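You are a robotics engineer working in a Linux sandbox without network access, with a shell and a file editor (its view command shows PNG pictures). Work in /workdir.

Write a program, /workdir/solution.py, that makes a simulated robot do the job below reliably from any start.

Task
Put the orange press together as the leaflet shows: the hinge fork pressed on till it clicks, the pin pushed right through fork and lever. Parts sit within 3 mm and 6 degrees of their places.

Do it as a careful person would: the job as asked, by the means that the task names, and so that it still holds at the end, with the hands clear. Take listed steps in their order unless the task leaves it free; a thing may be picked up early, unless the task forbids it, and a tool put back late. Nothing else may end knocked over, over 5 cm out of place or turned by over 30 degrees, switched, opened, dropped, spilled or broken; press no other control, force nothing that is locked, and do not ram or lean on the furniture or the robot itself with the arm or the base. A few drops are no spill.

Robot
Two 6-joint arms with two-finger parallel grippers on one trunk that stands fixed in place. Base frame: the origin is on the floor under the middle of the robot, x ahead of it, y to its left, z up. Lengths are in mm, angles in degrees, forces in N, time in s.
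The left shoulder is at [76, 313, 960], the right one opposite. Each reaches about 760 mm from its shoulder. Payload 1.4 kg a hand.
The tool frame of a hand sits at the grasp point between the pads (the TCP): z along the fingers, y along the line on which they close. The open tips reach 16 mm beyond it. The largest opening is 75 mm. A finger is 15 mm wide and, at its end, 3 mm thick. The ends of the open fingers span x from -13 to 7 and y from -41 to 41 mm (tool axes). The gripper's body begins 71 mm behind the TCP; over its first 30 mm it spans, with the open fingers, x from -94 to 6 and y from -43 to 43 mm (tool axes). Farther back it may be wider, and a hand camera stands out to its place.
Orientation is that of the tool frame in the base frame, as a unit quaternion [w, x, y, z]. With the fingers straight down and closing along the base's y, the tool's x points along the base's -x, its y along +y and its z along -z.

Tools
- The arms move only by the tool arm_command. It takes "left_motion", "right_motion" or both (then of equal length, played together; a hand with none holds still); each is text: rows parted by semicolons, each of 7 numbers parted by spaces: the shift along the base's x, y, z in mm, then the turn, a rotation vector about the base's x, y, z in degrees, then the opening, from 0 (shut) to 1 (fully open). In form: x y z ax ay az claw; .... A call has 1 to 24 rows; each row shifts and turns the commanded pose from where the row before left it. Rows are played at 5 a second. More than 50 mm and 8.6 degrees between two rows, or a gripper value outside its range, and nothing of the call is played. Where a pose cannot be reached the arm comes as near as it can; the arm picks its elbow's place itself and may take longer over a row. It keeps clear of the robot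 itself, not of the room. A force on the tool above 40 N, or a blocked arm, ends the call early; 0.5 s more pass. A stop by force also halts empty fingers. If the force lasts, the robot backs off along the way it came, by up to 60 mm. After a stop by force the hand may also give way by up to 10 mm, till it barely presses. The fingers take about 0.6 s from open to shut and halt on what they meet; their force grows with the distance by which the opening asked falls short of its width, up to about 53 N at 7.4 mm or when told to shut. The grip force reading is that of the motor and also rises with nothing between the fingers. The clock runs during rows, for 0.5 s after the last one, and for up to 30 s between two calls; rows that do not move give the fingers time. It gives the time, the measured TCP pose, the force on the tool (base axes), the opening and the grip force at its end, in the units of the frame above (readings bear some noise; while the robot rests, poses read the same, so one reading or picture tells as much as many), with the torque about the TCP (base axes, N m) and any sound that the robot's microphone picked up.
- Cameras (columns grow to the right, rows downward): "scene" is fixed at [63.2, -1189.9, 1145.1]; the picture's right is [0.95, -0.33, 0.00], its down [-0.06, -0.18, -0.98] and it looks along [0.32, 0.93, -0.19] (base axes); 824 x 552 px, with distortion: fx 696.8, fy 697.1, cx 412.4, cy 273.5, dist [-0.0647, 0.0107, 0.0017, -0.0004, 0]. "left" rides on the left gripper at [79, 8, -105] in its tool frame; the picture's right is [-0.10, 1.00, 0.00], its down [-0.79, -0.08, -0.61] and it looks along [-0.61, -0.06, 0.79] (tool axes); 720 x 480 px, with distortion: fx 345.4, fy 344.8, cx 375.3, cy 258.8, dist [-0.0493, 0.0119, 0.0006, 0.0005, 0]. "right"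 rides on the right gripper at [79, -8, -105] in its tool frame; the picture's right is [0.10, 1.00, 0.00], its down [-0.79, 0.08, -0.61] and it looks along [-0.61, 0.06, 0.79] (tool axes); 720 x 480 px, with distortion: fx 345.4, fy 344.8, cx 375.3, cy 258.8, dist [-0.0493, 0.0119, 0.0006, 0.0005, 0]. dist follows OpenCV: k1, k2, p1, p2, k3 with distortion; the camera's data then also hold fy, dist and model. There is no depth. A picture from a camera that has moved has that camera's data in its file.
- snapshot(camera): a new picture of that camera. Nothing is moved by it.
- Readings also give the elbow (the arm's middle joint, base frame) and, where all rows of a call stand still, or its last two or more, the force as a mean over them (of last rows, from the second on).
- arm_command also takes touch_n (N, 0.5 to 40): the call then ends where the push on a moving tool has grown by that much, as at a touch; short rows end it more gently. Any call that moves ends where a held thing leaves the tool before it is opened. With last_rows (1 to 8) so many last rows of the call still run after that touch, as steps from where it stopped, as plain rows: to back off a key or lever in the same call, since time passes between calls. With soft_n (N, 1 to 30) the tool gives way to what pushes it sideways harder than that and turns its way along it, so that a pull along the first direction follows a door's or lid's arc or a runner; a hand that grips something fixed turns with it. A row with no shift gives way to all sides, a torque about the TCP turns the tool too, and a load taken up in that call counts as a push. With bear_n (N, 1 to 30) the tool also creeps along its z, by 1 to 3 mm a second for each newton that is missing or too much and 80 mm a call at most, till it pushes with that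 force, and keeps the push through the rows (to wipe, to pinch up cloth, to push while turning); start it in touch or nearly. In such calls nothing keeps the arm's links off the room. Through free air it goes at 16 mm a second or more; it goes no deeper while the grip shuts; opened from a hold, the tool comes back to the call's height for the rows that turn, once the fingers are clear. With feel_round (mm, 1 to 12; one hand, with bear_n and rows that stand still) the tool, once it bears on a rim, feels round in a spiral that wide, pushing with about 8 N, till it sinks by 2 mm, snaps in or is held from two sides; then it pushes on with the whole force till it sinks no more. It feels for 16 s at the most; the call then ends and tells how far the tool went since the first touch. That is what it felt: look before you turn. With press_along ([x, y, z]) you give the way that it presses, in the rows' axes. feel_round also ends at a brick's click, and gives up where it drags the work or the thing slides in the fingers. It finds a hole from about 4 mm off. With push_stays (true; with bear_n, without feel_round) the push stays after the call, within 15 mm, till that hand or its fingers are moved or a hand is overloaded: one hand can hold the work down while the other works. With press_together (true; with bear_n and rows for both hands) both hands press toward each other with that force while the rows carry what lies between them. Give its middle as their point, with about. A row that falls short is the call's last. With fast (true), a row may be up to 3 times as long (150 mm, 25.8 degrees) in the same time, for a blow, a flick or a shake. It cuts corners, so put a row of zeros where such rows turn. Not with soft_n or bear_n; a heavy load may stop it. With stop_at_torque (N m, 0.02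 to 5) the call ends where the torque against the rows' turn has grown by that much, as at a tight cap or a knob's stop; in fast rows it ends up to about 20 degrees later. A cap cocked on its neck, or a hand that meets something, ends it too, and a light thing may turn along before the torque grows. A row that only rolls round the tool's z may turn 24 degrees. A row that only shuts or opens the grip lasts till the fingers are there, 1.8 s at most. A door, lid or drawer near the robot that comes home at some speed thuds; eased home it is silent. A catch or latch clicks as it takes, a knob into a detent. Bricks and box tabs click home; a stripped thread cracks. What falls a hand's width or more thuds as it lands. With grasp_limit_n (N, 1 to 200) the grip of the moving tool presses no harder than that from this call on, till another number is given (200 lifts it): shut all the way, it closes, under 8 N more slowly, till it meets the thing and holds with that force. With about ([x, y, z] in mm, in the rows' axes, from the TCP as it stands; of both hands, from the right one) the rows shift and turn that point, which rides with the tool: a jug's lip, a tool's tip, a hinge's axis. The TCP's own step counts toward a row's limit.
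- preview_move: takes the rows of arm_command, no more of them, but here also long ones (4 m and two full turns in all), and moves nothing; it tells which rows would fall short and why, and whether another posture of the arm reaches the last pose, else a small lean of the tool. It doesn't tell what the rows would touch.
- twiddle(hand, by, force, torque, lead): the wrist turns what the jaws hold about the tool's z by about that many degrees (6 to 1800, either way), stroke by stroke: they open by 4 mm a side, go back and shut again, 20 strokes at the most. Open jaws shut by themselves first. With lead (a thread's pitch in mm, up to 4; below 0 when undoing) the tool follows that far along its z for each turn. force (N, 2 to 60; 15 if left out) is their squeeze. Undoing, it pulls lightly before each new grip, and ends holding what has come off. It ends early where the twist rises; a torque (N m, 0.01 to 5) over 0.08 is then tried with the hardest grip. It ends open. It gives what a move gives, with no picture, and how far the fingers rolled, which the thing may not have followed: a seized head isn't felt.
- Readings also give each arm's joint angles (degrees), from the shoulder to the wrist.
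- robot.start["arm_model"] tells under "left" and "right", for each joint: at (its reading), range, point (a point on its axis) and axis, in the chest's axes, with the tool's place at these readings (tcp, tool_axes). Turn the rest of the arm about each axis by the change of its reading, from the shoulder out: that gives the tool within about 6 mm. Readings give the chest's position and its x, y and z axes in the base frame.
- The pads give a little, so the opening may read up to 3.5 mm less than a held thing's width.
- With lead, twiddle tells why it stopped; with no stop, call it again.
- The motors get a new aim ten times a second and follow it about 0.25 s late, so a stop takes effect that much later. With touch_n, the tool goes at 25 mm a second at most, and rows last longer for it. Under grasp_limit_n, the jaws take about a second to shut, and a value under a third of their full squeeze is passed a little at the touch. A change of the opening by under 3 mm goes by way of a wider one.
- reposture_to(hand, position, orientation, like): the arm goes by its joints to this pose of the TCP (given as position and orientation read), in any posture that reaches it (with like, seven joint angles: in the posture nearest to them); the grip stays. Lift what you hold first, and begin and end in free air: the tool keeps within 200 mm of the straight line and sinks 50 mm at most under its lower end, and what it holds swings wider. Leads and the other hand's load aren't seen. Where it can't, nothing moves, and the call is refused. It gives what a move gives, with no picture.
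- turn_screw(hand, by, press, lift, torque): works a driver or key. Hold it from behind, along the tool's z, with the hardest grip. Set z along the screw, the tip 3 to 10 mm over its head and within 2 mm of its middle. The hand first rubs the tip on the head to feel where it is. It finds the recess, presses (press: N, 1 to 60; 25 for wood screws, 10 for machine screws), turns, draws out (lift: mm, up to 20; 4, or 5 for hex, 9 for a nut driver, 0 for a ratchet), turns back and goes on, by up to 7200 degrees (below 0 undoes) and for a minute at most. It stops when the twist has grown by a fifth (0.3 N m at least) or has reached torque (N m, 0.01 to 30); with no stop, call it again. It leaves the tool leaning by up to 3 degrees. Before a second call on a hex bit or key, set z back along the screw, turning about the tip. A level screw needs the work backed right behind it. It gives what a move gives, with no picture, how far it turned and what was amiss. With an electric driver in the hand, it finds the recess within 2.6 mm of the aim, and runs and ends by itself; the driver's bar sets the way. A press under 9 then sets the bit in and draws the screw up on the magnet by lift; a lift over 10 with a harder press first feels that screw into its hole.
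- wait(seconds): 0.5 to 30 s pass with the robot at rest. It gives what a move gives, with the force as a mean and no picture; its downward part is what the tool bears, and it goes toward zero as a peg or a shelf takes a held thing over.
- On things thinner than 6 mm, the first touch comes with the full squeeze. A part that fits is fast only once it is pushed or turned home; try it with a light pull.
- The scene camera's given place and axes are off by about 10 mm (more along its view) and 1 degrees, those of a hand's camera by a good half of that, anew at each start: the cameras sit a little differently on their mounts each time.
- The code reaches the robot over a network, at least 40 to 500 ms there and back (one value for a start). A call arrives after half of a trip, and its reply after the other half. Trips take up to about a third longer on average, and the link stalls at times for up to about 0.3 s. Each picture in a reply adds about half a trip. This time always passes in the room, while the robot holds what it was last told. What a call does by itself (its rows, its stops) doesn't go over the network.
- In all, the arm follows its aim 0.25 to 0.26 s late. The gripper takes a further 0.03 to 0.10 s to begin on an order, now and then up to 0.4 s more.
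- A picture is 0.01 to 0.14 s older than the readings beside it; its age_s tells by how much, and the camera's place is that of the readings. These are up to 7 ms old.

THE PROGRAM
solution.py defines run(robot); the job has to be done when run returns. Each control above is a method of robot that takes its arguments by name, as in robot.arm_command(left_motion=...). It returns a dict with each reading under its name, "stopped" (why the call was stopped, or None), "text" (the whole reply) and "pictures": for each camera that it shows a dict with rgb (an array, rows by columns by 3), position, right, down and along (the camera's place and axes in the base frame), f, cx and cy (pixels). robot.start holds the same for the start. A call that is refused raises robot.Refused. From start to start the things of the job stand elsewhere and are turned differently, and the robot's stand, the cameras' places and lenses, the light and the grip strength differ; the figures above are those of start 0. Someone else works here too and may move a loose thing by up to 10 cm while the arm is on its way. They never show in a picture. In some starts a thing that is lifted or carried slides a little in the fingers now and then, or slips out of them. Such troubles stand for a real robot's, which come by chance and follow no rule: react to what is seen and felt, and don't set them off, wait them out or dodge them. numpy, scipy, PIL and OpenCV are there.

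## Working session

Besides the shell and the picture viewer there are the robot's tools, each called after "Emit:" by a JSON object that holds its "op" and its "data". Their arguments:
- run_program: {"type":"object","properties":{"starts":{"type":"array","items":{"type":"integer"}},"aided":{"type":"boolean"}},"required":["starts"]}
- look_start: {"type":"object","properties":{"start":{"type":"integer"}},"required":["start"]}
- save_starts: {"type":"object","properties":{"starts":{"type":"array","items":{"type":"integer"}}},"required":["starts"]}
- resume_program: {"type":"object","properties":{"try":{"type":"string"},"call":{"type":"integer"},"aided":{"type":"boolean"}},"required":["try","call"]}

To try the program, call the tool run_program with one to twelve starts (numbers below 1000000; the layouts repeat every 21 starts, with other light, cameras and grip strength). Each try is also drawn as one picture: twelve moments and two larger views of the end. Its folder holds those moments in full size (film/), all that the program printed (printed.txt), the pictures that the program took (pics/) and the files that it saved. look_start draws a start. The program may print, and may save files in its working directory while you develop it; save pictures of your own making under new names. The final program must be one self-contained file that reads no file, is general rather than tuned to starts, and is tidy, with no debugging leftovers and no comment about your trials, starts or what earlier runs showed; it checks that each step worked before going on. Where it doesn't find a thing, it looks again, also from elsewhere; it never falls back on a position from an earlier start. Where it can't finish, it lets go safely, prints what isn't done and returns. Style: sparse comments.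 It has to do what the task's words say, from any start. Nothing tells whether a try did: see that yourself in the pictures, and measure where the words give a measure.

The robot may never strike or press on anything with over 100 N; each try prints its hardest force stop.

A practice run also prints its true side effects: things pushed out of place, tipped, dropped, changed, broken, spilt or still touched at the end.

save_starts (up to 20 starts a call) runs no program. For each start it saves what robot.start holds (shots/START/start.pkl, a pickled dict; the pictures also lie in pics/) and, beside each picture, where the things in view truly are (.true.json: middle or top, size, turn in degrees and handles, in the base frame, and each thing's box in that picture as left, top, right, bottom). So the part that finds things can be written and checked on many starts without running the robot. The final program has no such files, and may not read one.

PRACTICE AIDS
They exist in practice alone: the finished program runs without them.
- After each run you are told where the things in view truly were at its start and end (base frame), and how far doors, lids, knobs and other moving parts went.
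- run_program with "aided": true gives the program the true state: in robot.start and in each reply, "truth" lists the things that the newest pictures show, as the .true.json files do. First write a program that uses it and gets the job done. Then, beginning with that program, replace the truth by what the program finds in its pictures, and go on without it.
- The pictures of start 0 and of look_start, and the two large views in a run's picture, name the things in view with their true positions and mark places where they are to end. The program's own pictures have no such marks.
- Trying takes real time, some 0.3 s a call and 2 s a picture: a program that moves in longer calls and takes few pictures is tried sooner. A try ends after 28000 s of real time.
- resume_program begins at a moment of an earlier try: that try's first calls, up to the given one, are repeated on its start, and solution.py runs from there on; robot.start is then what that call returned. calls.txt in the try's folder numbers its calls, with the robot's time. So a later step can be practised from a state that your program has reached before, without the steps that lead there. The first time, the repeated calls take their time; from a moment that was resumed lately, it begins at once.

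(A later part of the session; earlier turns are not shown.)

```bash
cd /workdir/dev; cat src/i_parts.py src/j_job.py
```

```text
# ---------------------------------------------------------------- loose parts

class Bench(Room):
    """Finding, taking and setting down the parts."""

    def __init__(self, robot):
        super().__init__(robot)
        self.seated, self.failures, self.last_seen = [], [], {}

    def built(self):
        return [self.base] + [self.parts[name] for name in self.seated]

    def axis(self, name):
        return self.goal(name)[:3, :3] @ self.kit[name].way

    def goal(self, name):
        """The seat of a part, on what carries it."""
        below = {'funnel': 'ring', 'strainer': 'funnel', 'lever': 'fork', 'pin': 'fork'}.get(name)
        if below is None:
            return self.base.T @ self.kit[name].seat
        carrier = self.parts[below].T
        if below == 'funnel':
            carrier = pose(self.base.T[:3, :3], carrier[:3, 3] + 55 * (carrier[:3, 2] - Z))
        return carrier @ inv(self.kit[below].seat) @ self.kit[name].seat

    def offset(self, name):
        """How far a part is short of its seat, how far its mouth is to the side, and its tilt."""
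        part, axis, goal, T = self.kit[name], self.axis(name), self.goal(name), self.parts[name].T
        T = T @ part.twin(T, goal)
        d = apply(goal, part.mouth) - apply(T, part.mouth)
        return d @ axis, d - axis * (d @ axis), apart(T, goal)[1]

    def engaged(self, name):
        along, aside, tilt = self.offset(name)
        return -4 < along < self.kit[name].travel - 3.5 and norm(aside) < 3.5 and tilt < 9

    def spots(self, name):
        """Poses on bare wood where a part may be set down for a new grasp: upright ones, then all others."""
        part, margin = self.kit[name], cv2.distanceTransform(self.bare.astype(np.uint8), cv2.DIST_L2, 3) * CELL
        taken = cKDTree(self.obstacles(self.parts[name])[:, :2])
        leaning = [resting(part.shape, rot(Z, a) @ [.85, 0, .5]) for a in (0, 90, 180, 270) if name in ('ring', 'strainer')]
        for rests, stride in ((part.rests[:1], 10), (part.rests[1:] + leaning, 20)):
            places = GRID[::stride, ::stride][margin[::stride, ::stride] > 35]
            places = places[(places[:, 0] > 230) & (places[:, 0] < 620) & (np.abs(places[:, 1]) < 380)]
            poses = [pose(rot(Z, yaw), (*p, TABLE)) @ shift(-apply(rest, part.anchor) * [1, 1, 0]) @ rest
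                     for p in places[taken.query(places)[0] > 45] for rest in rests for yaw in range(0, 360 // part.turns(rest), 30)]
            cells = [np.rint((apply(T, part.shape.cloud(25))[:, :2] - GRID[0, 0]) / CELL).astype(int) for T in poses]
            yield [T for T, c in zip(poses, cells) if margin[tuple(np.clip(c, 0, np.array(margin.shape) - 1).T)].min() > 10]

    def lose(self, name):
        body = self.parts.pop(name, None)
        if body is not None:
            self.last_seen[name] = apply(body.T, body.shape.middle)

    def respot(self, name, view):
        """Refits a loose part in a new view, searching round its last place if it is not there."""
        part, body = self.kit[name], self.parts[name]
        others, fresh = self.bodies(body), Body(body.shape, body.T, body.rest)
        middle = apply(body.T, body.shape.middle)
        if body.rest is None:
            self.align(view)
        pixels, _ = slide([Outline(view, fresh, others, step=5, most=120)], 8 if body.rest is None else 24)
        fresh.T = shifted(fresh.T, view.onto(view.project(middle) + pixels, middle[2])[0] - middle)
        outlines, _ = fit([(view, fresh)], [steady(fresh, .3 if body.rest is None else 1.3)], others, (9, 6, 4, 3, 2, 2))
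        score = support(outlines)
        log('respot', name, '%.2f' % score, gap(body.T, fresh.T) * DEG); shot('respot', outlines)  # dev
        if score < .6:
            score, fresh = max((score, fresh), find(part, [view], others, middle, 160), key=lambda t: t[0])
            log('  search', '%.2f' % score, gap(body.T, fresh.T) * DEG)  # dev
        if score > .5:
            twin = part.twin(fresh.T, body.T)
            body.T, body.rest = fresh.T @ twin, None if fresh.rest is None else fresh.rest @ twin
            return True
        self.lose(name)

    def align(self, view):
        """Corrects an arm by its view of the press, if that shows enough of it."""
        others, start = self.bodies(), view.T
        if sum(len(Outline(view, b, others).P) for b in self.built()) > 60:
            outlines, _ = register(view, self.built(), 20, others, mm=2.5, degrees=.7)
            if support(outlines) > .5:
                view.arm.trust(view)
            else:
                view.T = start

    def seek_on_press(self, name):
        """Looks for a part on the way to its seat."""
        part, goal, axis = self.kit[name], self.goal(name), self.axis(name)
        views = [self.look_at(arm, apply(goal, part.shape.middle), 60, 200, 330, ignore=self.built()) for arm in self.arms]
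        views, others, best = [v for v in views if v is not None], self.bodies(), (.6, None)
        for view in views:
            self.align(view)
        bodies = [Body(part.shape, shifted(goal, -axis * d), None) for d in np.arange(0, part.travel, 4)]
        ratings = [sum(slide([Outline(v, b, others, step=5, most=120)], 4)[1] for v in views) for b in bodies]
        for k in np.argsort(ratings)[-3:] if views else ():
            outlines, _ = fit([(v, bodies[k]) for v in views], [steady(bodies[k], .5)], others, (8, 5, 3, 2, 2))
            best = max(best, (support(outlines), bodies[k]), key=lambda t: t[0])
            log('on press', name, k, '%.2f' % support(outlines)); shot('press', outlines)  # dev
        return best[1], views

    def seek(self, name):
        """Looks for a part from above, near its last place first and then all over the bench."""
        part, middle, body, views = self.kit[name], self.last_seen.get(name), None, []
        places = [(x, y, TABLE) for x in (380, 600) for y in (-250, 0, 250)]
        self.floor = TABLE + 85
        if middle is not None:
            if norm((middle - apply(self.base.T, (-40, 0, 0)))[:2]) < 110 and set(self.seated) == set(list(self.kit)[:list(self.kit).index(name)]):
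                body, views = self.seek_on_press(name)
            middle = np.r_[middle[:2], TABLE]
            places = [middle] * 3 + sorted(places, key=lambda p: norm(p - middle))
        for place in np.array(places if body is None else []):
            known = np.array([v.T[:3, 3] for v in views[-2:]] + [np.zeros(3)])
            for arm in sorted(self.arms, key=lambda a: -a.sign * place[1]):
                fresh = lambda q: np.minimum(norm((arm.tools(q) @ arm.mount)[:, None, :3, 3] - known, axis=2).min(1), 150) / 100
                view = self.look_at(arm, place, 110, 260, 380, fresh)
                if view is not None:
                    views = views[-2:] + [view]
                    break
            score, body = find(part, views, self.bodies(), place, 330) if views else (0, None)
            log('seek', name, '%.2f' % score, body and (apply(body.T, body.shape.middle), body.T[2, :3]))  # dev
            mark('seek_' + name, (self, views, place))  # dev
            if score > (.75 if len(views) == 1 else .55):
                break
            body = None
        self.floor = TABLE
        if body is None:
            raise Stuck(f'the {name} was not found')
        self.parts[name] = body

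    def take(self, name, leg):
        """Grips a part. False if it was not where the plan had it, or was missed."""
        arm, grasp, body = leg.arm, leg.grasp, self.parts[name]
        above = backed(leg.origin @ grasp.T, leg.way_in, 55)
        arm.opening = grasp.open
        if not self.move(arm, arm.joints(above)[0]):
            self.failures.append((arm, grasp))
            return False
        for looks in range(4):
            found = self.respot(name, arm.look())
            wanted = body.T @ grasp.T
            if not found or apart(leg.origin @ grasp.T, wanted)[0] > 18 or apart(leg.origin, body.T)[1] > 10:
                arm.steer(above)
                return False
            miss = gap(np.eye(4), inv(wanted) @ arm.tool)
            log('take miss', miss * DEG)  # dev
            if looks == 3 or norm(miss / [2.5, 1.5, 2, .05, .08, .05]) < 1.2:
                break
            if norm(miss[:3]) > 25:
                arm.steer(backed(wanted, leg.way_in, 30), rest=0)
            arm.settle(wanted)
        hold = inv(arm.tool) @ body.T
        arm.grip(0, 4)
        log('gripped', arm.width, arm.reply[arm.side + '_grip_force'])  # dev
        if abs(arm.width + 1 - grasp.width) > 4.5 or arm.width < .5:
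            arm.grip(grasp.open, 3)
            arm.steer(above)
            self.failures.append((arm, grasp))
            return False
        slip = gap(np.eye(4), hold @ grasp.T) * [1, 0, 1, 0, 1, 0]
        arm.load, arm.hold, arm.pinch = body, nudge(np.eye(4), slip) @ inv(grasp.T), arm.width
        return True

    def feel(self, arm):
        """Finds how a part sits in the hand. False if that cannot be seen."""
        view, body, best = arm.look(), arm.load, (.4, None)
        for turns in ([0], np.arange(-60, 61, 5)):
            trials = []
            for turn in turns:
                body.T = arm.tool @ pose(rot(Y, turn), 6 * Z) @ shift(-6 * Z) @ arm.hold
                pixels, rating = slide([Outline(view, body, step=5, most=120)], 10 if len(turns) == 1 else 30)
                depth = apply(inv(view.T), arm.tool[:3, 3])[2]
                trials.append((rating, shifted(body.T, view.T[:3, :2] @ (pixels / view.f * depth))))
            for _, body.T in sorted(trials, key=lambda t: -t[0])[:3]:
                outlines, _ = fit([(view, body)], [self.in_hand(view, 1 if len(turns) == 1 else 4)], (), (9, 6, 4, 3, 2, 2))
                best = max(best, (support(outlines), body.T), key=lambda t: t[0])
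                log('feel %.2f' % support(outlines), gap(np.eye(4), inv(arm.tool) @ body.T @ inv(arm.hold)) * DEG); shot('feel', outlines)  # dev
            if best[0] > .6:
                break
        if best[1] is not None:
            arm.hold = inv(arm.tool) @ best[1]
        body.T = arm.tool @ arm.hold
        if best[0] < .6:
            arm.play([])
        return best[1] is not None

    def in_hand(self, view, slop=1.):
        arm, mm, degrees = view.arm, np.array([2.5 * slop, .7, 2.5 * slop]), np.array([2, 5 * slop, 2])
        return Tie(arm.load, mm, degrees, view, np.eye(4), inv(arm.hold), inv(arm.mount))

    def carry(self, arm, T):
        """Takes the held part to the pose T. False if there is no way or its hold is unclear."""
        return any(self.move(arm, arm.joints(T @ inv(arm.hold))[0]) for _ in range(2)) and self.feel(arm)

    def let_go(self, arm, width, way):
        """Eases the arm, opens the fingers and draws them away."""
        arm.steer(arm.tool)
        arm.load = None
        arm.grip(width, 3)
        arm.steer(backed(arm.tool, way, 55), 8)

    def put_back(self, name, leg):
        arm, T = leg.arm, leg.origin @ leg.grasp.T
        self.failures.append((arm, leg.grasp))
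        log('put back')  # dev
        if not self.move(arm, arm.joints(backed(T, leg.way_in, 55))[0]):
            raise Stuck(f'there is no way to carry the {name}')
        arm.steer(T, 5, touch_n=6)
        self.let_go(arm, leg.grasp.open, leg.way_in)
        self.lose(name)

    def set_down(self, name, leg):
        arm, body = leg.arm, self.parts[name]
        if not self.carry(arm, backed(leg.target @ inv(arm.hold), leg.way_out, 40) @ arm.hold):
            return False
        wanted = leg.target @ inv(arm.hold)
        arm.settle(shifted(wanted, 5 * Z), 1.5, 2)
        arm.steer(shifted(wanted, -4 * Z), 2.5)
        log('set down', gap(wanted, arm.tool) * DEG)  # dev
        self.let_go(arm, leg.grasp.open, leg.way_out)
        body.T, body.rest = leg.target, shifted(leg.target, -np.r_[leg.target[:2, 3], TABLE])
        self.respot(name, arm.look())
        return True


# ---------------------------------------------------------------- the job

HOVER = 10.


class Job(Bench):
    def __init__(self, robot):
        super().__init__(robot)
        self.clicked = False

    def post_observer(self, name, leg):
        """Puts the free hand's camera where it sees the joint across the holding hand's line of sight."""
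        arm, part, axis, goal = leg.arm, self.kit[name], self.axis(name), self.goal(name)
        eye, focus = self.other(arm), apply(goal, part.mouth) - axis * part.travel
        blind = focus - (arm.tool @ arm.mount)[:3, 3]
        blind = unit(blind - Z * blind[2])
        q, cameras = viewpoints(eye, focus - 15 * Z, 170, 330, 2500, self.rng.integers(1 << 30))
        ray = focus - cameras[:, :3, 3]
        score = 2 * norm(cross(unit(ray), blind), axis=1) - 2 * np.abs(unit(ray)[:, 2] + .4) - norm(ray, axis=1) / 250 - .1 * norm(q - eye.q, axis=1)
        seat = goal @ inv(arm.hold)
        swept = [arm.skin(k) for k in arm.joints(np.array([arm.tool, seat, backed(seat, leg.way_out, 55)])) if np.isfinite(k).all()]
        space = Space(eye, np.vstack([self.obstacles(), *swept]), floor=TABLE + 40)
        hand = [Body(arm.fingers, arm.tool)]
        picks = [k for k in np.argsort(-score)[:150] if space.clearance(q[k:k + 1], eye.width)[0] > 25][:20]
        for k in sorted(picks, key=lambda k: -score[k] - 2 * clarity(eye.imagine(cameras[k]), focus, 40, hand, False))[:4]:
            if self.move(eye, q[k]):
                return [arm, eye]
        return [arm]

    def measure(self, name, arms, far=False):
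        """Fits a part and the press in fresh views; the first arm may hold the part. Returns the part's support."""
        body, built, arm = self.parts[name], self.built(), arms[0]
        views = [a.look() for a in arms]
        poses, hand = [v.T for v in views], Body(arm.fingers, arm.tool)
        others = self.bodies() + [hand]
        for view in views if far else ():
            self.align(view)
        hand.T = views[0].T @ inv(arm.mount)
        if arm.load is body:
            body.T = hand.T @ arm.hold
        ties = [Tie(v, 2, .5, T=T) for v, T in zip(views, poses)] + [Tie(b, .6, .6) for b in built[1:]]
        ties += [self.in_hand(views[0], .6) if arm.load is body else steady(body, .5)]
        outlines, _ = fit([(v, b) for v in views for b in built + [body]], ties, others, (8, 5, 3, 2, 2))
        for view in views:
            view.arm.trust(view)
        if arm.load is body:
            arm.hold = inv(arm.tool) @ body.T
        log('measure', ' '.join('%.2f/%d' % (o.support(), len(o.P)) for o in outlines), *[gap(T, v.T)[:3] for v, T in zip(views, poses)]); shot('measure', outlines, body)  # dev
        return support([o for o in outlines if o.body is body])

    def track(self, name, arms, far=False):
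        """The offset of the held part from its seat, as seen now."""
        if self.measure(name, arms, far) < .5 and self.feel(arms[0]):
            self.measure(name, arms, True)
        return self.offset(name)

    def short(self, name, arm, distance):
        """The tool pose that holds a part so far short of its seat."""
        return shifted(self.goal(name), -self.axis(name) * distance) @ inv(arm.hold)

    def enter(self, name, arms):
        """Starts the held part on its way into the seat."""
        arm, travel, axis = arms[0], self.kit[name].travel, self.axis(name)
        across = np.linalg.svd(axis[None])[2][1:]
        for attempt in range(6):
            for _ in range(3):
                miss = arm.settle(self.short(name, arm, travel + 3), .7, 6, axis)
                along, aside, tilt = self.track(name, arms)
                log('poised %.1f' % miss, '%.1f' % (along - travel), aside, '%.1f' % tilt)  # dev
                if norm(aside) < .8:
                    break
            poised = shifted(arm.aimed, axis * (along - travel))
            for depth, radius in ((8, 0), (13, 4), (16, 7)):
                pressed = shifted(poised, axis * depth)
                if radius:
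                    ring = circle(radius, 10) @ across
                    arm.play(arm.joints(np.array([shifted(pressed, d) for d in [*ring, *ring[:2], 0 * axis]])))
                else:
                    arm.steer(pressed, 2)
                along, aside, tilt = self.track(name, arms)
                log('entered', radius, '%.1f' % (along - travel), aside, '%.1f' % tilt, arm.force)  # dev
                if along < travel - 4:
                    return True
                if norm(aside) > 2.5:
                    break
        return False

    def push_home(self, name, arms):
        """Pushes ever harder until the part is in its seat; the fork has to click."""
        arm, arms[0].heard = arms[0], ''
        for more in (5, 12, 20, 30, 45):
            stopped = arm.steer(self.short(name, arm, -more), 6)
            log('home by reading', more, stopped, self.offset(name), arm.force, arm.heard)  # dev
            along, aside, tilt = self.track(name, arms, True)
            log('home', '%.1f' % along, aside, '%.1f' % tilt)  # dev
            self.clicked |= name == 'fork' and ('snap' in arm.heard or more == 45 and along < 1)
            if self.clicked if name == 'fork' else along < 1.5:
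                break

    def fit_on(self, name, leg):
        arm, body = leg.arm, self.parts[name]
        arm.hold = arm.hold @ inv(leg.target) @ self.goal(name)
        body.T = arm.tool @ arm.hold
        engaged = self.engaged(name)
        if not engaged and not self.carry(arm, self.short(name, arm, self.kit[name].travel + HOVER) @ arm.hold):
            return False
        arms = self.post_observer(name, leg)
        mark('hover_' + name, (self, leg, arms))  # dev
        self.track(name, arms, True)
        if not engaged and not self.enter(name, arms):
            arm.steer(self.short(name, arm, self.kit[name].travel + HOVER))
            return False
        self.push_home(name, arms)
        self.let_go(arm, leg.grasp.width + 14, leg.way_out)
        body.rest = None
        if self.measure(name, arms, True) < .3:
            self.lose(name)
        return True

    def in_seat(self, name):
        along, aside, tilt = self.offset(name)
        log('seat?', name, '%.1f' % along, aside, '%.1f' % tilt)  # dev
        return abs(along) < 2.3 and norm(aside) < 2.5 and tilt < 5 and (self.clicked or name != 'fork')

    def advance(self, name):
        """One carry of a part toward its seat."""
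        part, body = self.kit[name], self.parts[name]
        handicap = lambda arm: np.array([3. * self.failures.count((arm, g)) for g in part.grasps])
        goals = [self.goal(name) @ S for S in part.alike]
        leg = plan_leg(self.arms, part, body.T, goals, self.axis(name), self.spots(name), self.obstacles(body), handicap)
        if leg is None:
            raise Stuck(f'the {name} cannot be reached')
        log('leg', name, leg.arm.side, 'hops', leg.hops, 'cost %.1f' % leg.cost, 'grasp', leg.grasp.T[:3, 3], leg.grasp.T[:3, 1], leg.grasp.T[:3, 2], leg.way_in, leg.way_out)  # dev
        arm = leg.arm
        self.park(self.other(arm))
        if not self.take(name, leg):
            return
        if not (leg.final and self.engaged(name)):
            arm.steer(backed(arm.aimed, leg.way_in, 45), 8)
        if not (self.feel(arm) and (self.fit_on if leg.final else self.set_down)(name, leg)):
            self.put_back(name, leg)

    def mount(self, name):
        for _ in range(20):
            mark('plan_' + name, self)  # dev
            if name not in self.parts:
                self.seek(name)
            if self.in_seat(name):
                return self.seated.append(name)
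            try:
                self.advance(name)
            except Dropped:
                log('DROPPED', name, apply(self.parts[name].T, self.parts[name].shape.middle))  # dev
                for arm in self.arms:
                    arm.load = None
                self.lose(name)
        raise Stuck(f'the {name} could not be fitted')

    def work(self):
        if self.base is None:
            self.survey()
        for name in self.kit:
            if name not in self.seated:
                self.mount(name)
        for arm in self.arms:
            self.park(arm)
```

```bash
cd /workdir/dev; cat build.py dbg.py wrap.py lib.py sh.py brief.py; ls
```

```text
"""python build.py [final | NAME=VALUE ...]: joins src/*.py into sol.py (library) and ../solution.py."""
import glob, sys, os
os.chdir(os.path.dirname(os.path.abspath(__file__)))
text = ''.join(open(f).read() for f in sorted(glob.glob('src/*.py')))
open('sol.py', 'w').write(text)
args = sys.argv[1:]
if args == ['final']:
    text = ''.join(l for l in text.splitlines(True) if not l.rstrip().endswith('# dev'))
    open('../solution.py', 'w').write(text)
elif args and args != ['lib']:
    extra = [a for a in args if a.endswith('.py')]
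    head = '\n\n' + open('dbg.py').read() + '\n' + open('wrap.py').read() + '\n'
    open('../solution.py', 'w').write(text + head + ''.join(a + '\n' for a in args if '=' in a) + ''.join(open(f).read() for f in extra))
print(len(text.splitlines()), 'lines')
import pickle, glob, json, time, sys
np.set_printoptions(precision=2, suppress=True, linewidth=170)
def picT(p):
    U, _, Vt = np.linalg.svd(np.c_[p['right'], p['down'], p['along']])
    return pose(U @ Vt, p['position'])
def draw(view, outlines, zoom=3, size=None, pad=15, flip=True, text='', focus=None):
    uv = np.vstack([o.place()[1] for o in outlines if focus is None or o.body is focus] + [np.zeros((0, 2))])
    if not len(uv): return np.zeros((size or 100, size or 100, 3), np.uint8)
    c = (uv.min(0) + uv.max(0)) / 2; half = (uv.max(0) - uv.min(0)).max() / 2 + pad
    if size: zoom = size / 2 / half
    n = size or int(2 * half * zoom)
    sg = -1 if flip else 1
    A = np.array([[sg * zoom, 0, n / 2 - sg * zoom * c[0]], [0, sg * zoom, n / 2 - sg * zoom * c[1]]])
    im = cv2.warpAffine(np.ascontiguousarray(view.rgb[..., ::-1]), A, (n, n), flags=cv2.INTER_CUBIC)
    for o in outlines:
        p = o.place()[1] @ A[:, :2].T + A[:, 2]
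        w = o.weight * np.exp(-(o.misses() / 1.5) ** 2) if hasattr(o, 'weight') else np.ones(len(p))
        for q, k in zip(p, w):
            cv2.circle(im, tuple(np.rint(q * 16).astype(int)), 14, (0, 255, 0) if k > .3 else (255, 0, 255), -1, cv2.LINE_AA, 4)
    cv2.putText(im, text, (4, 16), 0, .5, (255, 0, 0), 2)
    return im
def sheet(ims, cols, fn='/tmp/a.png'):
    ims = list(ims)
    while len(ims) % cols: ims.append(ims[0] * 0)
    cv2.imwrite(fn, np.vstack([np.hstack(ims[i:i + cols]) for i in range(0, len(ims), cols)]))
import os, functools
STOP_AFTER = None
RESUME = None
PIC_DIR = None
COUNT = {'calls': 0, 'pics': 0, 'marks': 0}
def _view_state(v):
    d = {k: x for k, x in v.__dict__.items() if k not in ('rgb', 'image', 'classes', 'masks', 'ridges', 'light', 'wood')}
    d['picture'] = {**d['picture'], 'rgb': np.zeros((v.size[1], v.size[0], 0), np.uint8)}
    return d
def _view_getattr(v, k):
    if k != 'rgb': raise AttributeError(k)
    d, n = v.__dict__['source']
    d = d or PIC_DIR
    files = sorted((f for f in glob.glob(d + '/pics/*.png') if not os.path.basename(f).startswith('000')), key=lambda f: int(os.path.basename(f).split('_')[0]))
    v.rgb = cv2.imread(files[n])[..., ::-1].copy()
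    return v.rgb
View.__getstate__ = _view_state
View.__getattr__ = _view_getattr
_look = Arm.look
def _look2(self):
    v = _look(self); v.source = (None, COUNT['pics']); COUNT['pics'] += 1
    return v
Arm.look = _look2
class Tap:
    def __init__(s, robot): s._r = robot; s.start = robot.start; s.Refused = robot.Refused; s.t = 0
    def __getattr__(s, k):
        if k.startswith('__'): raise AttributeError(k)
        def call(**kw):
            r = getattr(s._r, k)(**kw); COUNT['calls'] += 1
            s.t = r.get('time_s', s.t)
            CALLS.append((k, kw, {a: b for a, b in r.items() if a != 'pictures'}))
            return r
        return call
    def __reduce__(s): return (type(None), ())
CALLS = []
FITS = []
class _P(pickle.Pickler):
    def persistent_id(s, o):
        if isinstance(o, Tap): return 'robot'
        if isinstance(o, type) and o.__module__ == Arm.__module__: return 'class:' + o.__name__
        if isinstance(o, dict) and 'pictures' in o and o['pictures']: return 'reply'
class _U(pickle.Unpickler):
    robot = None
    def persistent_load(s, k):
        return s.robot if k == 'robot' else {} if k == 'reply' else globals()[k[6:]]
def mark(tag, obj):
    os.makedirs('marks', exist_ok=True)
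    with open('marks/%03d_%s_c%d.pkl' % (COUNT['marks'], tag, COUNT['calls']), 'wb') as f: _P(f).dump(obj)
    COUNT['marks'] += 1
def unmark(fn, robot=None):
    global PIC_DIR
    PIC_DIR = os.path.dirname(os.path.dirname(fn))
    u = _U(open(fn, 'rb')); u.robot = robot
    return u.load()
def log(*a):
    with open('log.txt', 'a') as f: print('[%d %.0fs]' % (COUNT['calls'], next((c[2]['time_s'] for c in CALLS[::-1] if 'time_s' in c[2]), 0)), *a, file=f)
def finish():
    pickle.dump(CALLS, open('calls.pkl', 'wb')); pickle.dump(FITS, open('fits.pkl', 'wb'))
DEG = np.array([1, 1, 1, 57.3, 57.3, 57.3])
LIVE = False
np.set_printoptions(precision=1, suppress=True, linewidth=200, legacy='1.25')
def shot(tag, outlines, focus=None):
    if not LIVE: return
    os.makedirs('shots', exist_ok=True)
    names = {id(p.shape): n for n, p in JOB.kit.items()}
    FITS.append((COUNT['calls'], tag, [dict(name=names.get(id(o.body.shape), 'base'), T=o.body.T, rest=o.body.rest, cam=o.view.T, source=o.view.source[1], white=o.view.white,
        picture={**o.view.picture, 'rgb': None}, support=o.support(), **{k: getattr(o, k) for k in 'edge t rim P out inner outer blur'.split()}) for o in outlines]))
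    ims = []
    for v in {id(o.view): o.view for o in outlines}.values():
        mine = [o for o in outlines if o.view is v]
        ims.append(draw(v, mine, size=400, pad=20 if focus is None else 45, text='%d %s' % (COUNT['calls'], tag), focus=focus))
    cv2.imwrite('shots/%03d_%s.jpg' % (COUNT['calls'], tag), np.hstack(ims))
_mark, _log = mark, log
def mark(tag, obj):
    if LIVE: _mark(tag, obj)
def log(*a):
    _log(*a) if LIVE else print(*a)
def dev_run(robot):
    global LIVE, JOB
    LIVE = True
    cv2.setNumThreads(1)
    robot = Tap(robot); t = time.process_time()
    if RESUME:
        job = unmark(RESUME, robot)
        COUNT['calls'] = int(RESUME.split('_c')[-1][:-4])
        job.kit = make_kit()
        for n, b in job.parts.items(): b.shape = job.kit[n].shape; b.rest = getattr(b, 'rest', job.kit[n].rests[0])
        job.base.shape = BASE.shape
    else:
        job = Job(robot)
    JOB = job
    try:
        job.work()
        print('done')
    except Stuck as e:
        print('STUCK', e)
    finally:
        print('cpu %.0f' % (time.process_time() - t), job.seated); mark('end', job); finish()
run = dev_run
import os
_d = os.path.dirname(os.path.abspath(__file__)) if '__file__' in globals() else '/workdir/dev'
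for _f in ('sol.py', 'dbg.py', 'wrap.py'):
    exec(compile(open('/workdir/dev/' + _f).read(), '/workdir/dev/' + _f, 'exec'))
def marks(run, tag=''):
    return sorted(glob.glob('/workdir/runs/%s/marks/*%s*' % (run, tag)))
def overlay(v, bodies, scale=2/3, others=()):
    im = np.ascontiguousarray(v.rgb[..., ::-1]).copy()
    for b in bodies:
        o = Outline(v, b, [*bodies, *others])
        if len(o.P):
            for p in o.place()[1]: cv2.circle(im, tuple(np.rint(p * 16).astype(int)), 16, (255, 0, 0), -1, cv2.LINE_AA, 4)
    return cv2.resize(im[::-1, ::-1], None, fx=scale, fy=scale, interpolation=cv2.INTER_AREA)
import sys,glob,cv2,numpy as np
run=sys.argv[1]; lo,hi=int(sys.argv[2]),int(sys.argv[3]); size=int(sys.argv[4]) if len(sys.argv)>4 else 350
tiles=[]
for f in sorted(glob.glob('/workdir/runs/%s/shots/*'%run)):
    if lo<=int(f.split('/')[-1].split('_')[0])<=hi:
        im=cv2.imread(f); tiles+=[cv2.resize(im[:,k:k+400],(size,size),interpolation=cv2.INTER_AREA) for k in range(0,im.shape[1],400)]
cols=min(1400//size,len(tiles))
while len(tiles)%cols: tiles.append(tiles[0]*0)
cv2.imwrite('/tmp/a.png',np.vstack([np.hstack(tiles[i:i+cols]) for i in range(0,len(tiles),cols)]))
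"""python brief.py RUNPREFIX [regex]: key lines of the logs."""
import sys,glob,re
pat=sys.argv[2] if len(sys.argv)>2 else r'leg|DROP|seat\?|seek|put back|no way|fell|wiggled|on press'
for d in sorted(glob.glob('/workdir/runs/%s*'%sys.argv[1])):
    print('==',d.split('/')[-1],open(d+'/printed.txt').read().strip()[-300:].replace('\n',' | '))
    for l in open(d+'/log.txt'):
        if re.search(pat,l): print('  ',re.sub(r' +',' ',l.rstrip().replace('array',''))[:170])
a_geo.py
b_mesh.py
brief.py
build.py
c_vision.py
crops.py
dbg.py
e1.py
e2.py
e3.py
e4.py
expl_head.py
kin.py
lib.py
old
partfit.py
partfit2.py
pm.py
sh.py
shapefit.py
sol.py
src
tfind.py
tplan.py
wrap.py
x1.py
x2.py
x3.py
x4.py
```

```bash
cd /workdir/dev; for s in 5 7 8; do echo == $s; sed -n '/leg lever/,$p' ../runs/016_start$s/log.txt | sed 's/  */ /g' | cut -c1-190 | head -45; done
```

```text
== 5
[279 510s] leg lever right hops 1 cost 4.7 grasp [-77.8 0. 58.1] [ 0. -1. 0.] [-0.9 0. -0.5] 0.0 0.0
[283 526s] respot lever 0.74 [ 0.2 -1.3 2.3 -0.6 0.1 -0.4]
[283 526s] take miss [-48.4 4. -28.6 -1.1 -0.4 0.1]
[287 529s] respot lever 0.16 [-92.5 -12.2 -1.6 -0. -0.5 3.5]
[287 529s] search 0.16 [-92.5 -12.2 -1.6 -0. -0.5 3.5]
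[290 544s] seek lever 0.90 (array([505.1, 153.5, 776.5]), array([ 0., -0., 1.]))
[290 544s] seat? lever -120.4 [ 147.8 -268.3 0.4] 88.8
[290 544s] leg lever right hops 1 cost 4.9 grasp [-77.8 0. 58.1] [ 0. -1. 0.] [-0.9 0. -0.5] 0.0 0.0
[293 553s] respot lever 0.68 [-0.5 -1.9 2.8 -0.6 0.1 -0. ]
[293 553s] take miss [-42.6 2.1 -22.4 -0.2 0.2 0. ]
[298 558s] respot lever 0.02 [-100.4 -8.9 -5.4 -0. -0.7 0.2]
[298 558s] search 0.29 [32.8 3.7 -5.7 -0.9 -1. 4.8]
[301 574s] seek lever 0.89 (array([505.3, 154. , 776.3]), array([ 0., -0., 1.]))
[301 574s] seat? lever -120.8 [ 147.5 -268.6 0.4] 88.6
[301 574s] leg lever right hops 1 cost 5.0 grasp [-77.8 0. 58.1] [ 0. -1. 0.] [-0.9 0. -0.5] 0.0 0.0
[304 584s] respot lever 0.70 [ 0.1 -2.5 3.3 -0.8 0.2 -0.2]
[304 584s] take miss [-40.7 1.5 -22.2 -0. 0.2 0.1]
[310 590s] respot lever 0.14 [-153. -8.6 -2.7 0.1 -1. -2. ]
[310 590s] search 0.14 [-153. -8.6 -2.7 0.1 -1. -2. ]
[313 607s] seek lever 0.86 (array([507.1, 149.7, 778.2]), array([0., 0., 1.]))
[313 607s] seat? lever -119.3 [ 145.8 -265.1 0.4] 89.1
[313 607s] leg lever right hops 1 cost 5.0 grasp [-77.8 0. 58.1] [ 0. -1. 0.] [-0.9 0. -0.5] 0.0 0.0
[315 615s] respot lever 0.72 [-2.3 2. 2. 1. 0.6 0.3]
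[315 615s] take miss [-49.8 -0.4 -24.1 0.5 -0.4 -0.7]
[321 621s] respot lever 0.08 [-146.5 -6.3 -5.2 -0.2 -1.2 -2.6]
[321 621s] search 0.14 [118.8 -41.5 33.6 31. 145.1 80.2]
[324 634s] seek lever 0.84 (array([507.6, 150.5, 777.5]), array([0., 0., 1.]))
[324 634s] seat? lever -119.8 [ 145.3 -265.5 0.4] 88.9
[324 634s] leg lever right hops 1 cost 5.0 grasp [-77.8 0. 58.1] [ 0. -1. 0.] [-0.9 0. -0.5] 0.0 0.0
[326 643s] respot lever 0.72 [-2.9 1.6 2. 0.6 0.3 -0. ]
[326 643s] take miss [-51. -0.5 -23.8 0.2 -0.2 -0.6]
[330 647s] respot lever 0.07 [-118.4 -17.6 -4.4 -0.1 -0.9 3.5]
[330 647s] search 0.15 [41.2 5.8 -5.4 -0.1 -0.7 6.3]
[333 663s] seek lever 0.83 (array([508.1, 149.5, 778.3]), array([0., 0., 1.]))
[333 663s] seat? lever -119.2 [ 144.7 -264.6 0.4] 89.0
[333 663s] leg lever right hops 1 cost 5.0 grasp [-77.8 0. 58.1] [ 0. -1. 0.] [-0.9 0. -0.5] 0.0 0.0
[335 674s] respot lever 0.75 [-3.4 2.2 1.9 0.5 0.7 0.1]
[335 674s] take miss [-51. -1.9 -23.9 0.1 -0.5 -0.2]
[341 680s] respot lever 0.10 [-128.6 -12.1 -5.2 -0.1 -1.1 0.7]
[341 680s] search 0.20 [ 37.5 -60.6 -5.8 1.1 -0.8 53.4]
[344 698s] seek lever 0.83 (array([507.5, 149.7, 777.6]), array([0., 0., 1.]))
[344 698s] seat? lever -119.9 [ 145.3 -264.9 0.4] 89.1
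[344 698s] leg lever right hops 1 cost 5.0 grasp [-77.8 0. 58.1] [ 0. -1. 0.] [-0.9 0. -0.5] 0.0 0.0
[346 709s] respot lever 0.74 [-2.3 2. 2.4 1. 0.6 0.1]
[346 709s] take miss [-49.5 -0.8 -25. 0.4 -0.6 -0.6]
== 7
[320 530s] leg lever left hops 1 cost 4.0 grasp [-142.2 -3.5 61.3] [-0. -0.9 -0.5] [-0. 0.5 -0.9] 0.8 0.8
[324 545s] respot lever 0.86 [ 3.8 1.7 -1.3 0.8 -0.4 0.6]
[324 545s] take miss [ 1.3 -18.3 -56.1 0.7 0.7 0.7]
[330 551s] respot lever 0.83 [-1.2 -1.8 0.1 -0. -0.2 0.2]
[330 551s] take miss [-1.5 1.3 0.4 -0.2 0.4 -0.3]
[331 553s] gripped 23.2 52.7
[333 555s] feel 0.89 [-0.9 0.7 0.6 0.3 1.8 0.5]
[335 564s] move fell short left None (20.384745059418883, 5.01412475645708)
[336 565s] move fell short left None (20.37528498593431, 4.646198635114367)
[336 565s] put back
[338 572s] move fell short left None (35.342797831897784, 7.348031563568657)
== 8
[303 629s] leg lever left hops 1 cost 2.2 grasp [-142. -1.8 62. ] [0. 1. 0.3] [ 0.2 0.2 -0.9] 0.0 0.0
[306 640s] respot lever 0.84 [-2.9 1.7 -0.8 0.2 0.4 0.3]
[306 640s] take miss [-13.1 15.5 -52.5 -0.1 -1.1 -0.1]
[312 648s] respot lever 0.76 [-0.5 -1. 0.5 -0.1 -0.5 -0. ]
[312 648s] take miss [-1.8 0.3 1.4 0.1 0.7 0.1]
[313 651s] gripped 23.0 57.4
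[315 653s] feel 0.70 [ 1.2 -0.2 -0.3 -0.3 -0.4 -0. ]
[318 662s] feel 0.54 [-1. -0.1 0.2 0.1 -0.2 0.2]
[318 662s] feel 0.57 [-1.2 -0.1 0.1 0.1 -0.1 0.3]
[318 662s] feel 0.54 [ 0.1 0.1 -2. -0.8 -2.5 0. ]
[318 662s] feel 0.46 [-0.5 0. -1.3 0.1 -6.5 -0.1]
[322 670s] measure 0.86/126 0.00/0 0.00/0 0.91/91 0.00/0 0.51/2 0.51/229 0.79/1 0.78/2 0.87/57 0.88/49 0.74/17 0.81/221 0.66/420 [-0.4 -3.1 0.7] [ 1.9 0.7 -0.6]
[331 686s] measure 0.89/120 0.00/0 0.00/0 0.90/85 0.66/5 0.84/9 0.54/229 0.98/4 0.84/1 0.88/63 0.89/50 0.75/25 0.78/238 0.68/425 [-0.6 -1.3 -0.1] [0.3 0.1 0.4]
[331 686s] poised 1.3 2.5 [1.4 0.4 0. ] 1.5
[338 698s] measure 0.87/114 0.00/0 0.00/0 0.90/83 0.64/8 0.60/10 0.53/238 0.99/5 0.84/1 0.90/63 0.84/56 0.75/34 0.80/241 0.69/432 [-0.1 -0.7 0.5] [0.2 0.1 0. ]
[338 698s] poised 0.4 3.6 [-1.5 -1.1 0. ] 0.3
[346 711s] measure 0.84/115 0.00/0 0.68/1 0.90/87 0.41/7 0.46/10 0.56/239 0.98/5 0.89/1 0.90/58 0.85/57 0.69/26 0.82/234 0.70/433 [-0.1 -0.2 0. ] [ 0. -0.1 0.1]
[346 711s] poised 1.0 2.4 [-1.6 -0. -0. ] 0.3
[349 716s] measure 0.83/118 0.00/0 0.65/6 0.91/89 0.52/9 0.68/17 0.57/245 0.94/6 0.83/1 0.91/60 0.87/50 0.75/20 0.81/230 0.70/413 [-0.1 -0.3 0.3] [-0.1 -0.1 -0.1]
[349 716s] entered 0 -1.9 [-3.2 0.8 -0. ] 1.2 [ 1. -0.3 -1.8]
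[356 727s] measure 0.89/115 0.00/0 0.60/1 0.89/84 0.73/5 0.65/11 0.55/240 0.95/8 0.80/1 0.89/62 0.86/54 0.74/28 0.80/236 0.68/421 [0.1 0.5 0. ] [-0.1 0.1 0.1]
[356 727s] poised 0.5 2.0 [-0.7 -1.3 0. ] 0.4
[364 740s] measure 0.86/113 0.00/0 0.00/0 0.93/86 0.58/7 0.58/11 0.57/239 0.95/8 0.84/2 0.89/62 0.86/53 0.71/29 0.80/239 0.69/431 [-0.2 -0.7 0. ] [-0.1 0.1 0.1]
[364 740s] poised 0.9 3.9 [-1. -0.3 0. ] 0.2
[372 754s] measure 0.80/116 0.00/0 0.00/0 0.93/85 0.65/7 0.68/8 0.57/240 0.93/7 0.84/2 0.89/57 0.86/55 0.73/30 0.82/236 0.69/432 [-0.5 -0.9 0.1] [-0.2 0.4 0.1]
[372 754s] poised 0.9 5.3 [-0.7 -0.4 0. ] 0.2
[375 758s] measure 0.82/118 0.00/0 0.66/6 0.93/93 0.49/10 0.65/16 0.58/236 0.93/8 0.87/2 0.88/51 0.84/49 0.84/20 0.83/221 0.70/412 [0.6 0.2 0.1] [ 0.1 -0.1 0. ]
[375 758s] entered 0 -1.8 [-3.2 2.2 -0. ] 1.5 [ 1.1 -1.3 -0.5]
[384 773s] measure 0.85/114 0.00/0 0.00/0 0.94/81 0.82/4 0.76/14 0.54/238 0.92/7 0.86/2 0.90/57 0.90/54 0.80/29 0.83/231 0.68/421 [ 0. 0.2 -0.1] [-0. -0.1 0.1]
[384 773s] poised 2.2 2.7 [ 1.1 -2.1 0. ] 0.9
[392 787s] measure 0.84/112 0.00/0 0.00/0 0.95/83 0.44/8 0.58/13 0.60/237 0.92/7 0.81/2 0.92/53 0.89/53 0.77/38 0.83/235 0.69/431 [-0.2 0.1 -0. ] [0.1 0. 0. ]
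[392 787s] poised 0.9 3.9 [-1.9 -1.4 0. ] 0.4
[396 792s] measure 0.85/111 0.00/0 0.00/0 0.94/81 0.64/4 0.64/12 0.60/236 0.90/7 0.82/2 0.89/50 0.89/54 0.72/26 0.85/225 0.69/424 [-0.2 0.2 0.3] [-0.1 -0.1 0. ]
[396 792s] poised 0.6 0.6 [-1. -1.4 0. ] 0.5
[399 796s] measure 0.85/116 0.00/0 0.50/2 0.94/83 0.50/6 0.72/21 0.61/237 0.86/7 0.80/2 0.89/48 0.91/50 0.78/24 0.86/222 0.69/408 [-0. 0.1 0.2] [ 0. -0.2 -0. ]
[399 796s] entered 0 -1.7 [-2.7 -0.3 0. ] 0.8 [ 2.2 -0.6 -1.1]
[408 811s] measure 0.86/111 0.00/0 0.00/0 0.94/81 0.47/7 0.79/12 0.56/234 0.89/7 0.81/2 0.88/47 0.90/54 0.74/37 0.86/224 0.68/430 [-0.2 0.2 -0.2] [-0.1 -0. 0.1]
[408 811s] poised 1.0 6.2 [ 0.5 -1.1 0. ] 0.8
[414 821s] measure 0.90/111 0.00/0 0.00/0 0.93/82 0.56/6 0.59/14 0.62/233 0.89/6 0.76/2 0.86/48 0.90/55 0.73/29 0.86/222 0.69/426 [0.1 0.1 0.2] [-0.1 -0.1 -0. ]
[414 821s] poised 0.3 2.4 [-1.1 -1.3 0. ] 0.3
[422 834s] measure 0.85/112 0.00/0 0.00/0 0.94/80 0.89/3 0.74/17 0.58/233 0.86/7 0.74/2 0.88/48 0.91/55 0.79/23 0.86/215 0.69/404 [ 0.3 -0.5 -0.4] [ 0. -0.2 0.1]
[422 834s] poised 1.8 -2.6 [ 0.5 -0.9 -0. ] 0.4
[425 838s] measure 0.86/112 0.00/0 0.58/2 0.93/81 0.49/2 0.62/14 0.62/230 0.74/8 0.75/2 0.87/47 0.91/54 0.82/19 0.87/214 0.69/394 [-0.3 0.1 0.1] [ 0.1 -0.3 0.1]
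[425 838s] entered 0 -5.6 [ 0.5 -0.6 -0. ] 0.5 [ 1.2 -1.4 -2.4]
[426 843s] home by reading 5 None (-3.355456192719715, array([ 2.4, -0.6, -0. ]), 0.34203292340389085) [0.8 0.3 0.4] 
```

```bash
cd /workdir/dev; sed -n '/leg lever/,$p' ../runs/016_start8/log.txt | sed 's/  */ /g' | cut -c1-170 | grep -v measure | sed -n '28,90p'; ls ../runs/016_start8 ../runs/016_start8/film; cat ../runs/016_start8/printed.txt
```

```text
[426 843s] home by reading 5 None (-3.355456192719715, array([ 2.4, -0.6, -0. ]), 0.34203292340389085) [0.8 0.3 0.4] 
[428 843s] home 0.7 [ 1.6 -2.4 -0. ] 1.7
[433 852s] seat? lever 0.2 [ 0. -3.2 -0. ] 1.4
[433 852s] leg lever right hops 1 cost 1.5 grasp [-78.7 0. 59.2] [ 0. -1. 0.] [-0.8 0. -0.6] 0.0 0.0
[437 866s] respot lever 0.73 [-0.5 1. 1.3 -0.6 -0.1 -0.2]
[437 866s] take miss [-43.4 -0.4 -39.7 0.7 -0.6 -0.5]
[443 874s] respot lever 0.64 [ 0.9 -4.5 -0.6 -0.2 -0.1 0.8]
[443 874s] take miss [-1. -0.2 2.5 0.7 -0. -0.1]
[447 879s] respot lever 0.71 [-0.1 0.4 -0.5 0.3 -0.1 -0.1]
[447 879s] take miss [ 0.2 2.4 -0.6 -0.4 -0.1 -0.3]
[451 884s] respot lever 0.63 [ 0. 3.7 0.3 -0.3 -0.2 -0.5]
[451 884s] take miss [ 1.4 -0. -3.8 -0.4 0.1 0.1]
[452 887s] gripped 15.7 56.7
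[454 889s] feel 0.74 [ 2.8 -0.1 -0.6 0.1 0.1 0.5]
[456 891s] feel 0.74 [ 0.1 -0. 0.1 -0. 0.1 0. ]
[469 916s] poised 1.5 6.5 [ 1.4 2. -0. ] 1.0
[474 923s] poised 0.5 2.9 [ 2.2 0.7 -0. ] 0.4
[482 936s] poised 0.5 3.1 [ 0.4 1.9 -0. ] 0.3
[485 940s] entered 0 -0.5 [-0.2 1.6 -0. ] 0.7 [ 1. 0.6 -0.5]
[488 946s] entered 4 -0.6 [-2.5 0.2 0. ] 1.8 [-0.8 0.2 -0.8]
[491 951s] entered 7 -0.0 [-5. -0.8 0.1] 3.2 [-1. 0.1 -0.7]
[497 960s] poised 0.5 2.8 [ 1. 1.6 -0. ] 0.5
[501 966s] poised 0.5 2.3 [ 0.5 1.3 -0. ] 0.1
[509 979s] poised 1.5 -0.2 [ 0.8 1.9 -0. ] 0.3
[512 983s] entered 0 0.0 [ 0.5 1.6 -0. ] 1.3 [ 1.5 1. -1.5]
[515 988s] entered 4 -0.0 [-2.4 -0.2 0.1] 2.6 [-1.4 -0.1 -1.6]
[518 994s] entered 7 0.1 [-5. -1.3 0.2] 3.9 [2.3 1.5 1.2]
[520 994s] poised 3.9 0.3 [-4.7 -1.2 0.2] 3.7
[522 994s] poised 3.7 0.3 [-4.4 -1.2 0.2] 3.6
[524 994s] poised 3.4 0.3 [-4.3 -1.1 0.2] 3.6
[527 1003s] entered 0 0.4 [-4. -1.1 0.2] 3.7 [0.9 0.6 1.2]
[529 1003s] poised 3.1 0.5 [-3.8 -1.1 0.2] 3.7
[531 1003s] poised 2.9 0.5 [-3.7 -1.1 0.2] 3.7
[533 1003s] poised 2.8 0.5 [-3.5 -1.1 0.1] 3.9
[536 1011s] entered 0 0.1 [-4.1 -1.4 0.2] 4.4 [1.5 1.3 3.5]
[545 1026s] poised 1.0 3.5 [ 1. 2.1 -0. ] 1.7
[553 1039s] poised 1.3 3.1 [0. 0.4 0. ] 0.1
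[556 1042s] entered 0 0.1 [-1.8 -0.2 0.1] 0.4 [2. 1.2 0.1]
[559 1048s] entered 4 0.2 [-5. -2.1 0.2] 1.4 [ 4.1 1.7 -0.2]
[568 1062s] poised 0.8 2.2 [ 1.3 1.1 -0.1] 0.4
[573 1070s] poised 0.6 0.6 [ 0.3 0.2 -0. ] 0.4
[576 1073s] entered 0 1.5 [ 0.4 0.2 -0. ] 1.4 [2.4 0.2 1. ]
[580 1079s] feel 0.17 [ 2.2 -0.5 9.7 -7. -1.9 -4.6]
[580 1079s] feel 0.15 [ -6.3 -1.3 26.9 -0.7 -57. -8.2]
[580 1079s] feel 0.10 [ 4. -0.5 12.1 -6.8 -0.7 -5.1]
[580 1079s] feel 0.14 [ 6.5 -0.8 33.6 -5.1 -22.4 -4.4]
[581 1084s] entered 4 7.8 [ 3.3 3.2 -0.2] 4.8 [-0.7 -0.4 0.3]
[582 1085s] put back
[591 1104s] on press lever 3 0.25
[591 1104s] on press lever 2 0.30
[591 1104s] on press lever 0 0.27
[593 1112s] seek lever 0.36 (array([564. , -18.4, 761.9]), array([-0. , -0.9, -0.5]))
[595 1130s] seek lever 0.22 (array([565.9, 255.4, 775. ]), array([-0., -0., 1.]))
[598 1148s] seek lever 0.40 (array([ 584.1, -361.5, 762. ]), array([-0. , -0.8, -0.5]))
[599 1161s] move fell short left None (62.97396415276427, 11.066524512506735)
[600 1164s] move fell short left None (28.326214301943203, 4.677694089468798)
[601 1167s] move fell short left None (31.863076168486153, 6.694651323402059)
[603 1172s] seek lever 0.34 (array([ 502.1, -301.6, 769.5]), array([-0.1, 0. , -1. ]))
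[604 1185s] move fell short left None (71.72491687752874, 14.641022854612629)
[605 1189s] move fell short left None (22.465231449952682, 2.316792038415547)
[607 1191s] seek lever 0.34 (array([444.9, 241.2, 761.9]), array([-0. , 0.8, -0.6]))
[609 1204s] seek lever 0.24 (array([437.3, 114.5, 761.8]), array([-0. , -0.8, -0.5]))
[611 1220s] seek lever 0.57 (array([290.4, -45.3, 769.4]), array([-0.1, 0. , -1. ]))
../runs/016_start8:
calls.pkl
calls.txt
film
film.png
fits.pkl
log.txt
marks
pics
printed.txt
shots
solution.py

../runs/016_start8/film:
00_0s.png
01_40s.png
02_79s.png
03_123s.png
04_199s.png
05_283s.png
06_400s.png
07_556s.png
08_774s.png
09_905s.png
10_1061s.png
11_1221s.png
STUCK the lever cannot be reached
cpu 247 ['sleeve', 'ring', 'funnel', 'strainer', 'fork']
```

```bash
cd /workdir/dev; python sh.py 016_start8 322 349 460
```

```text
(no output)
```

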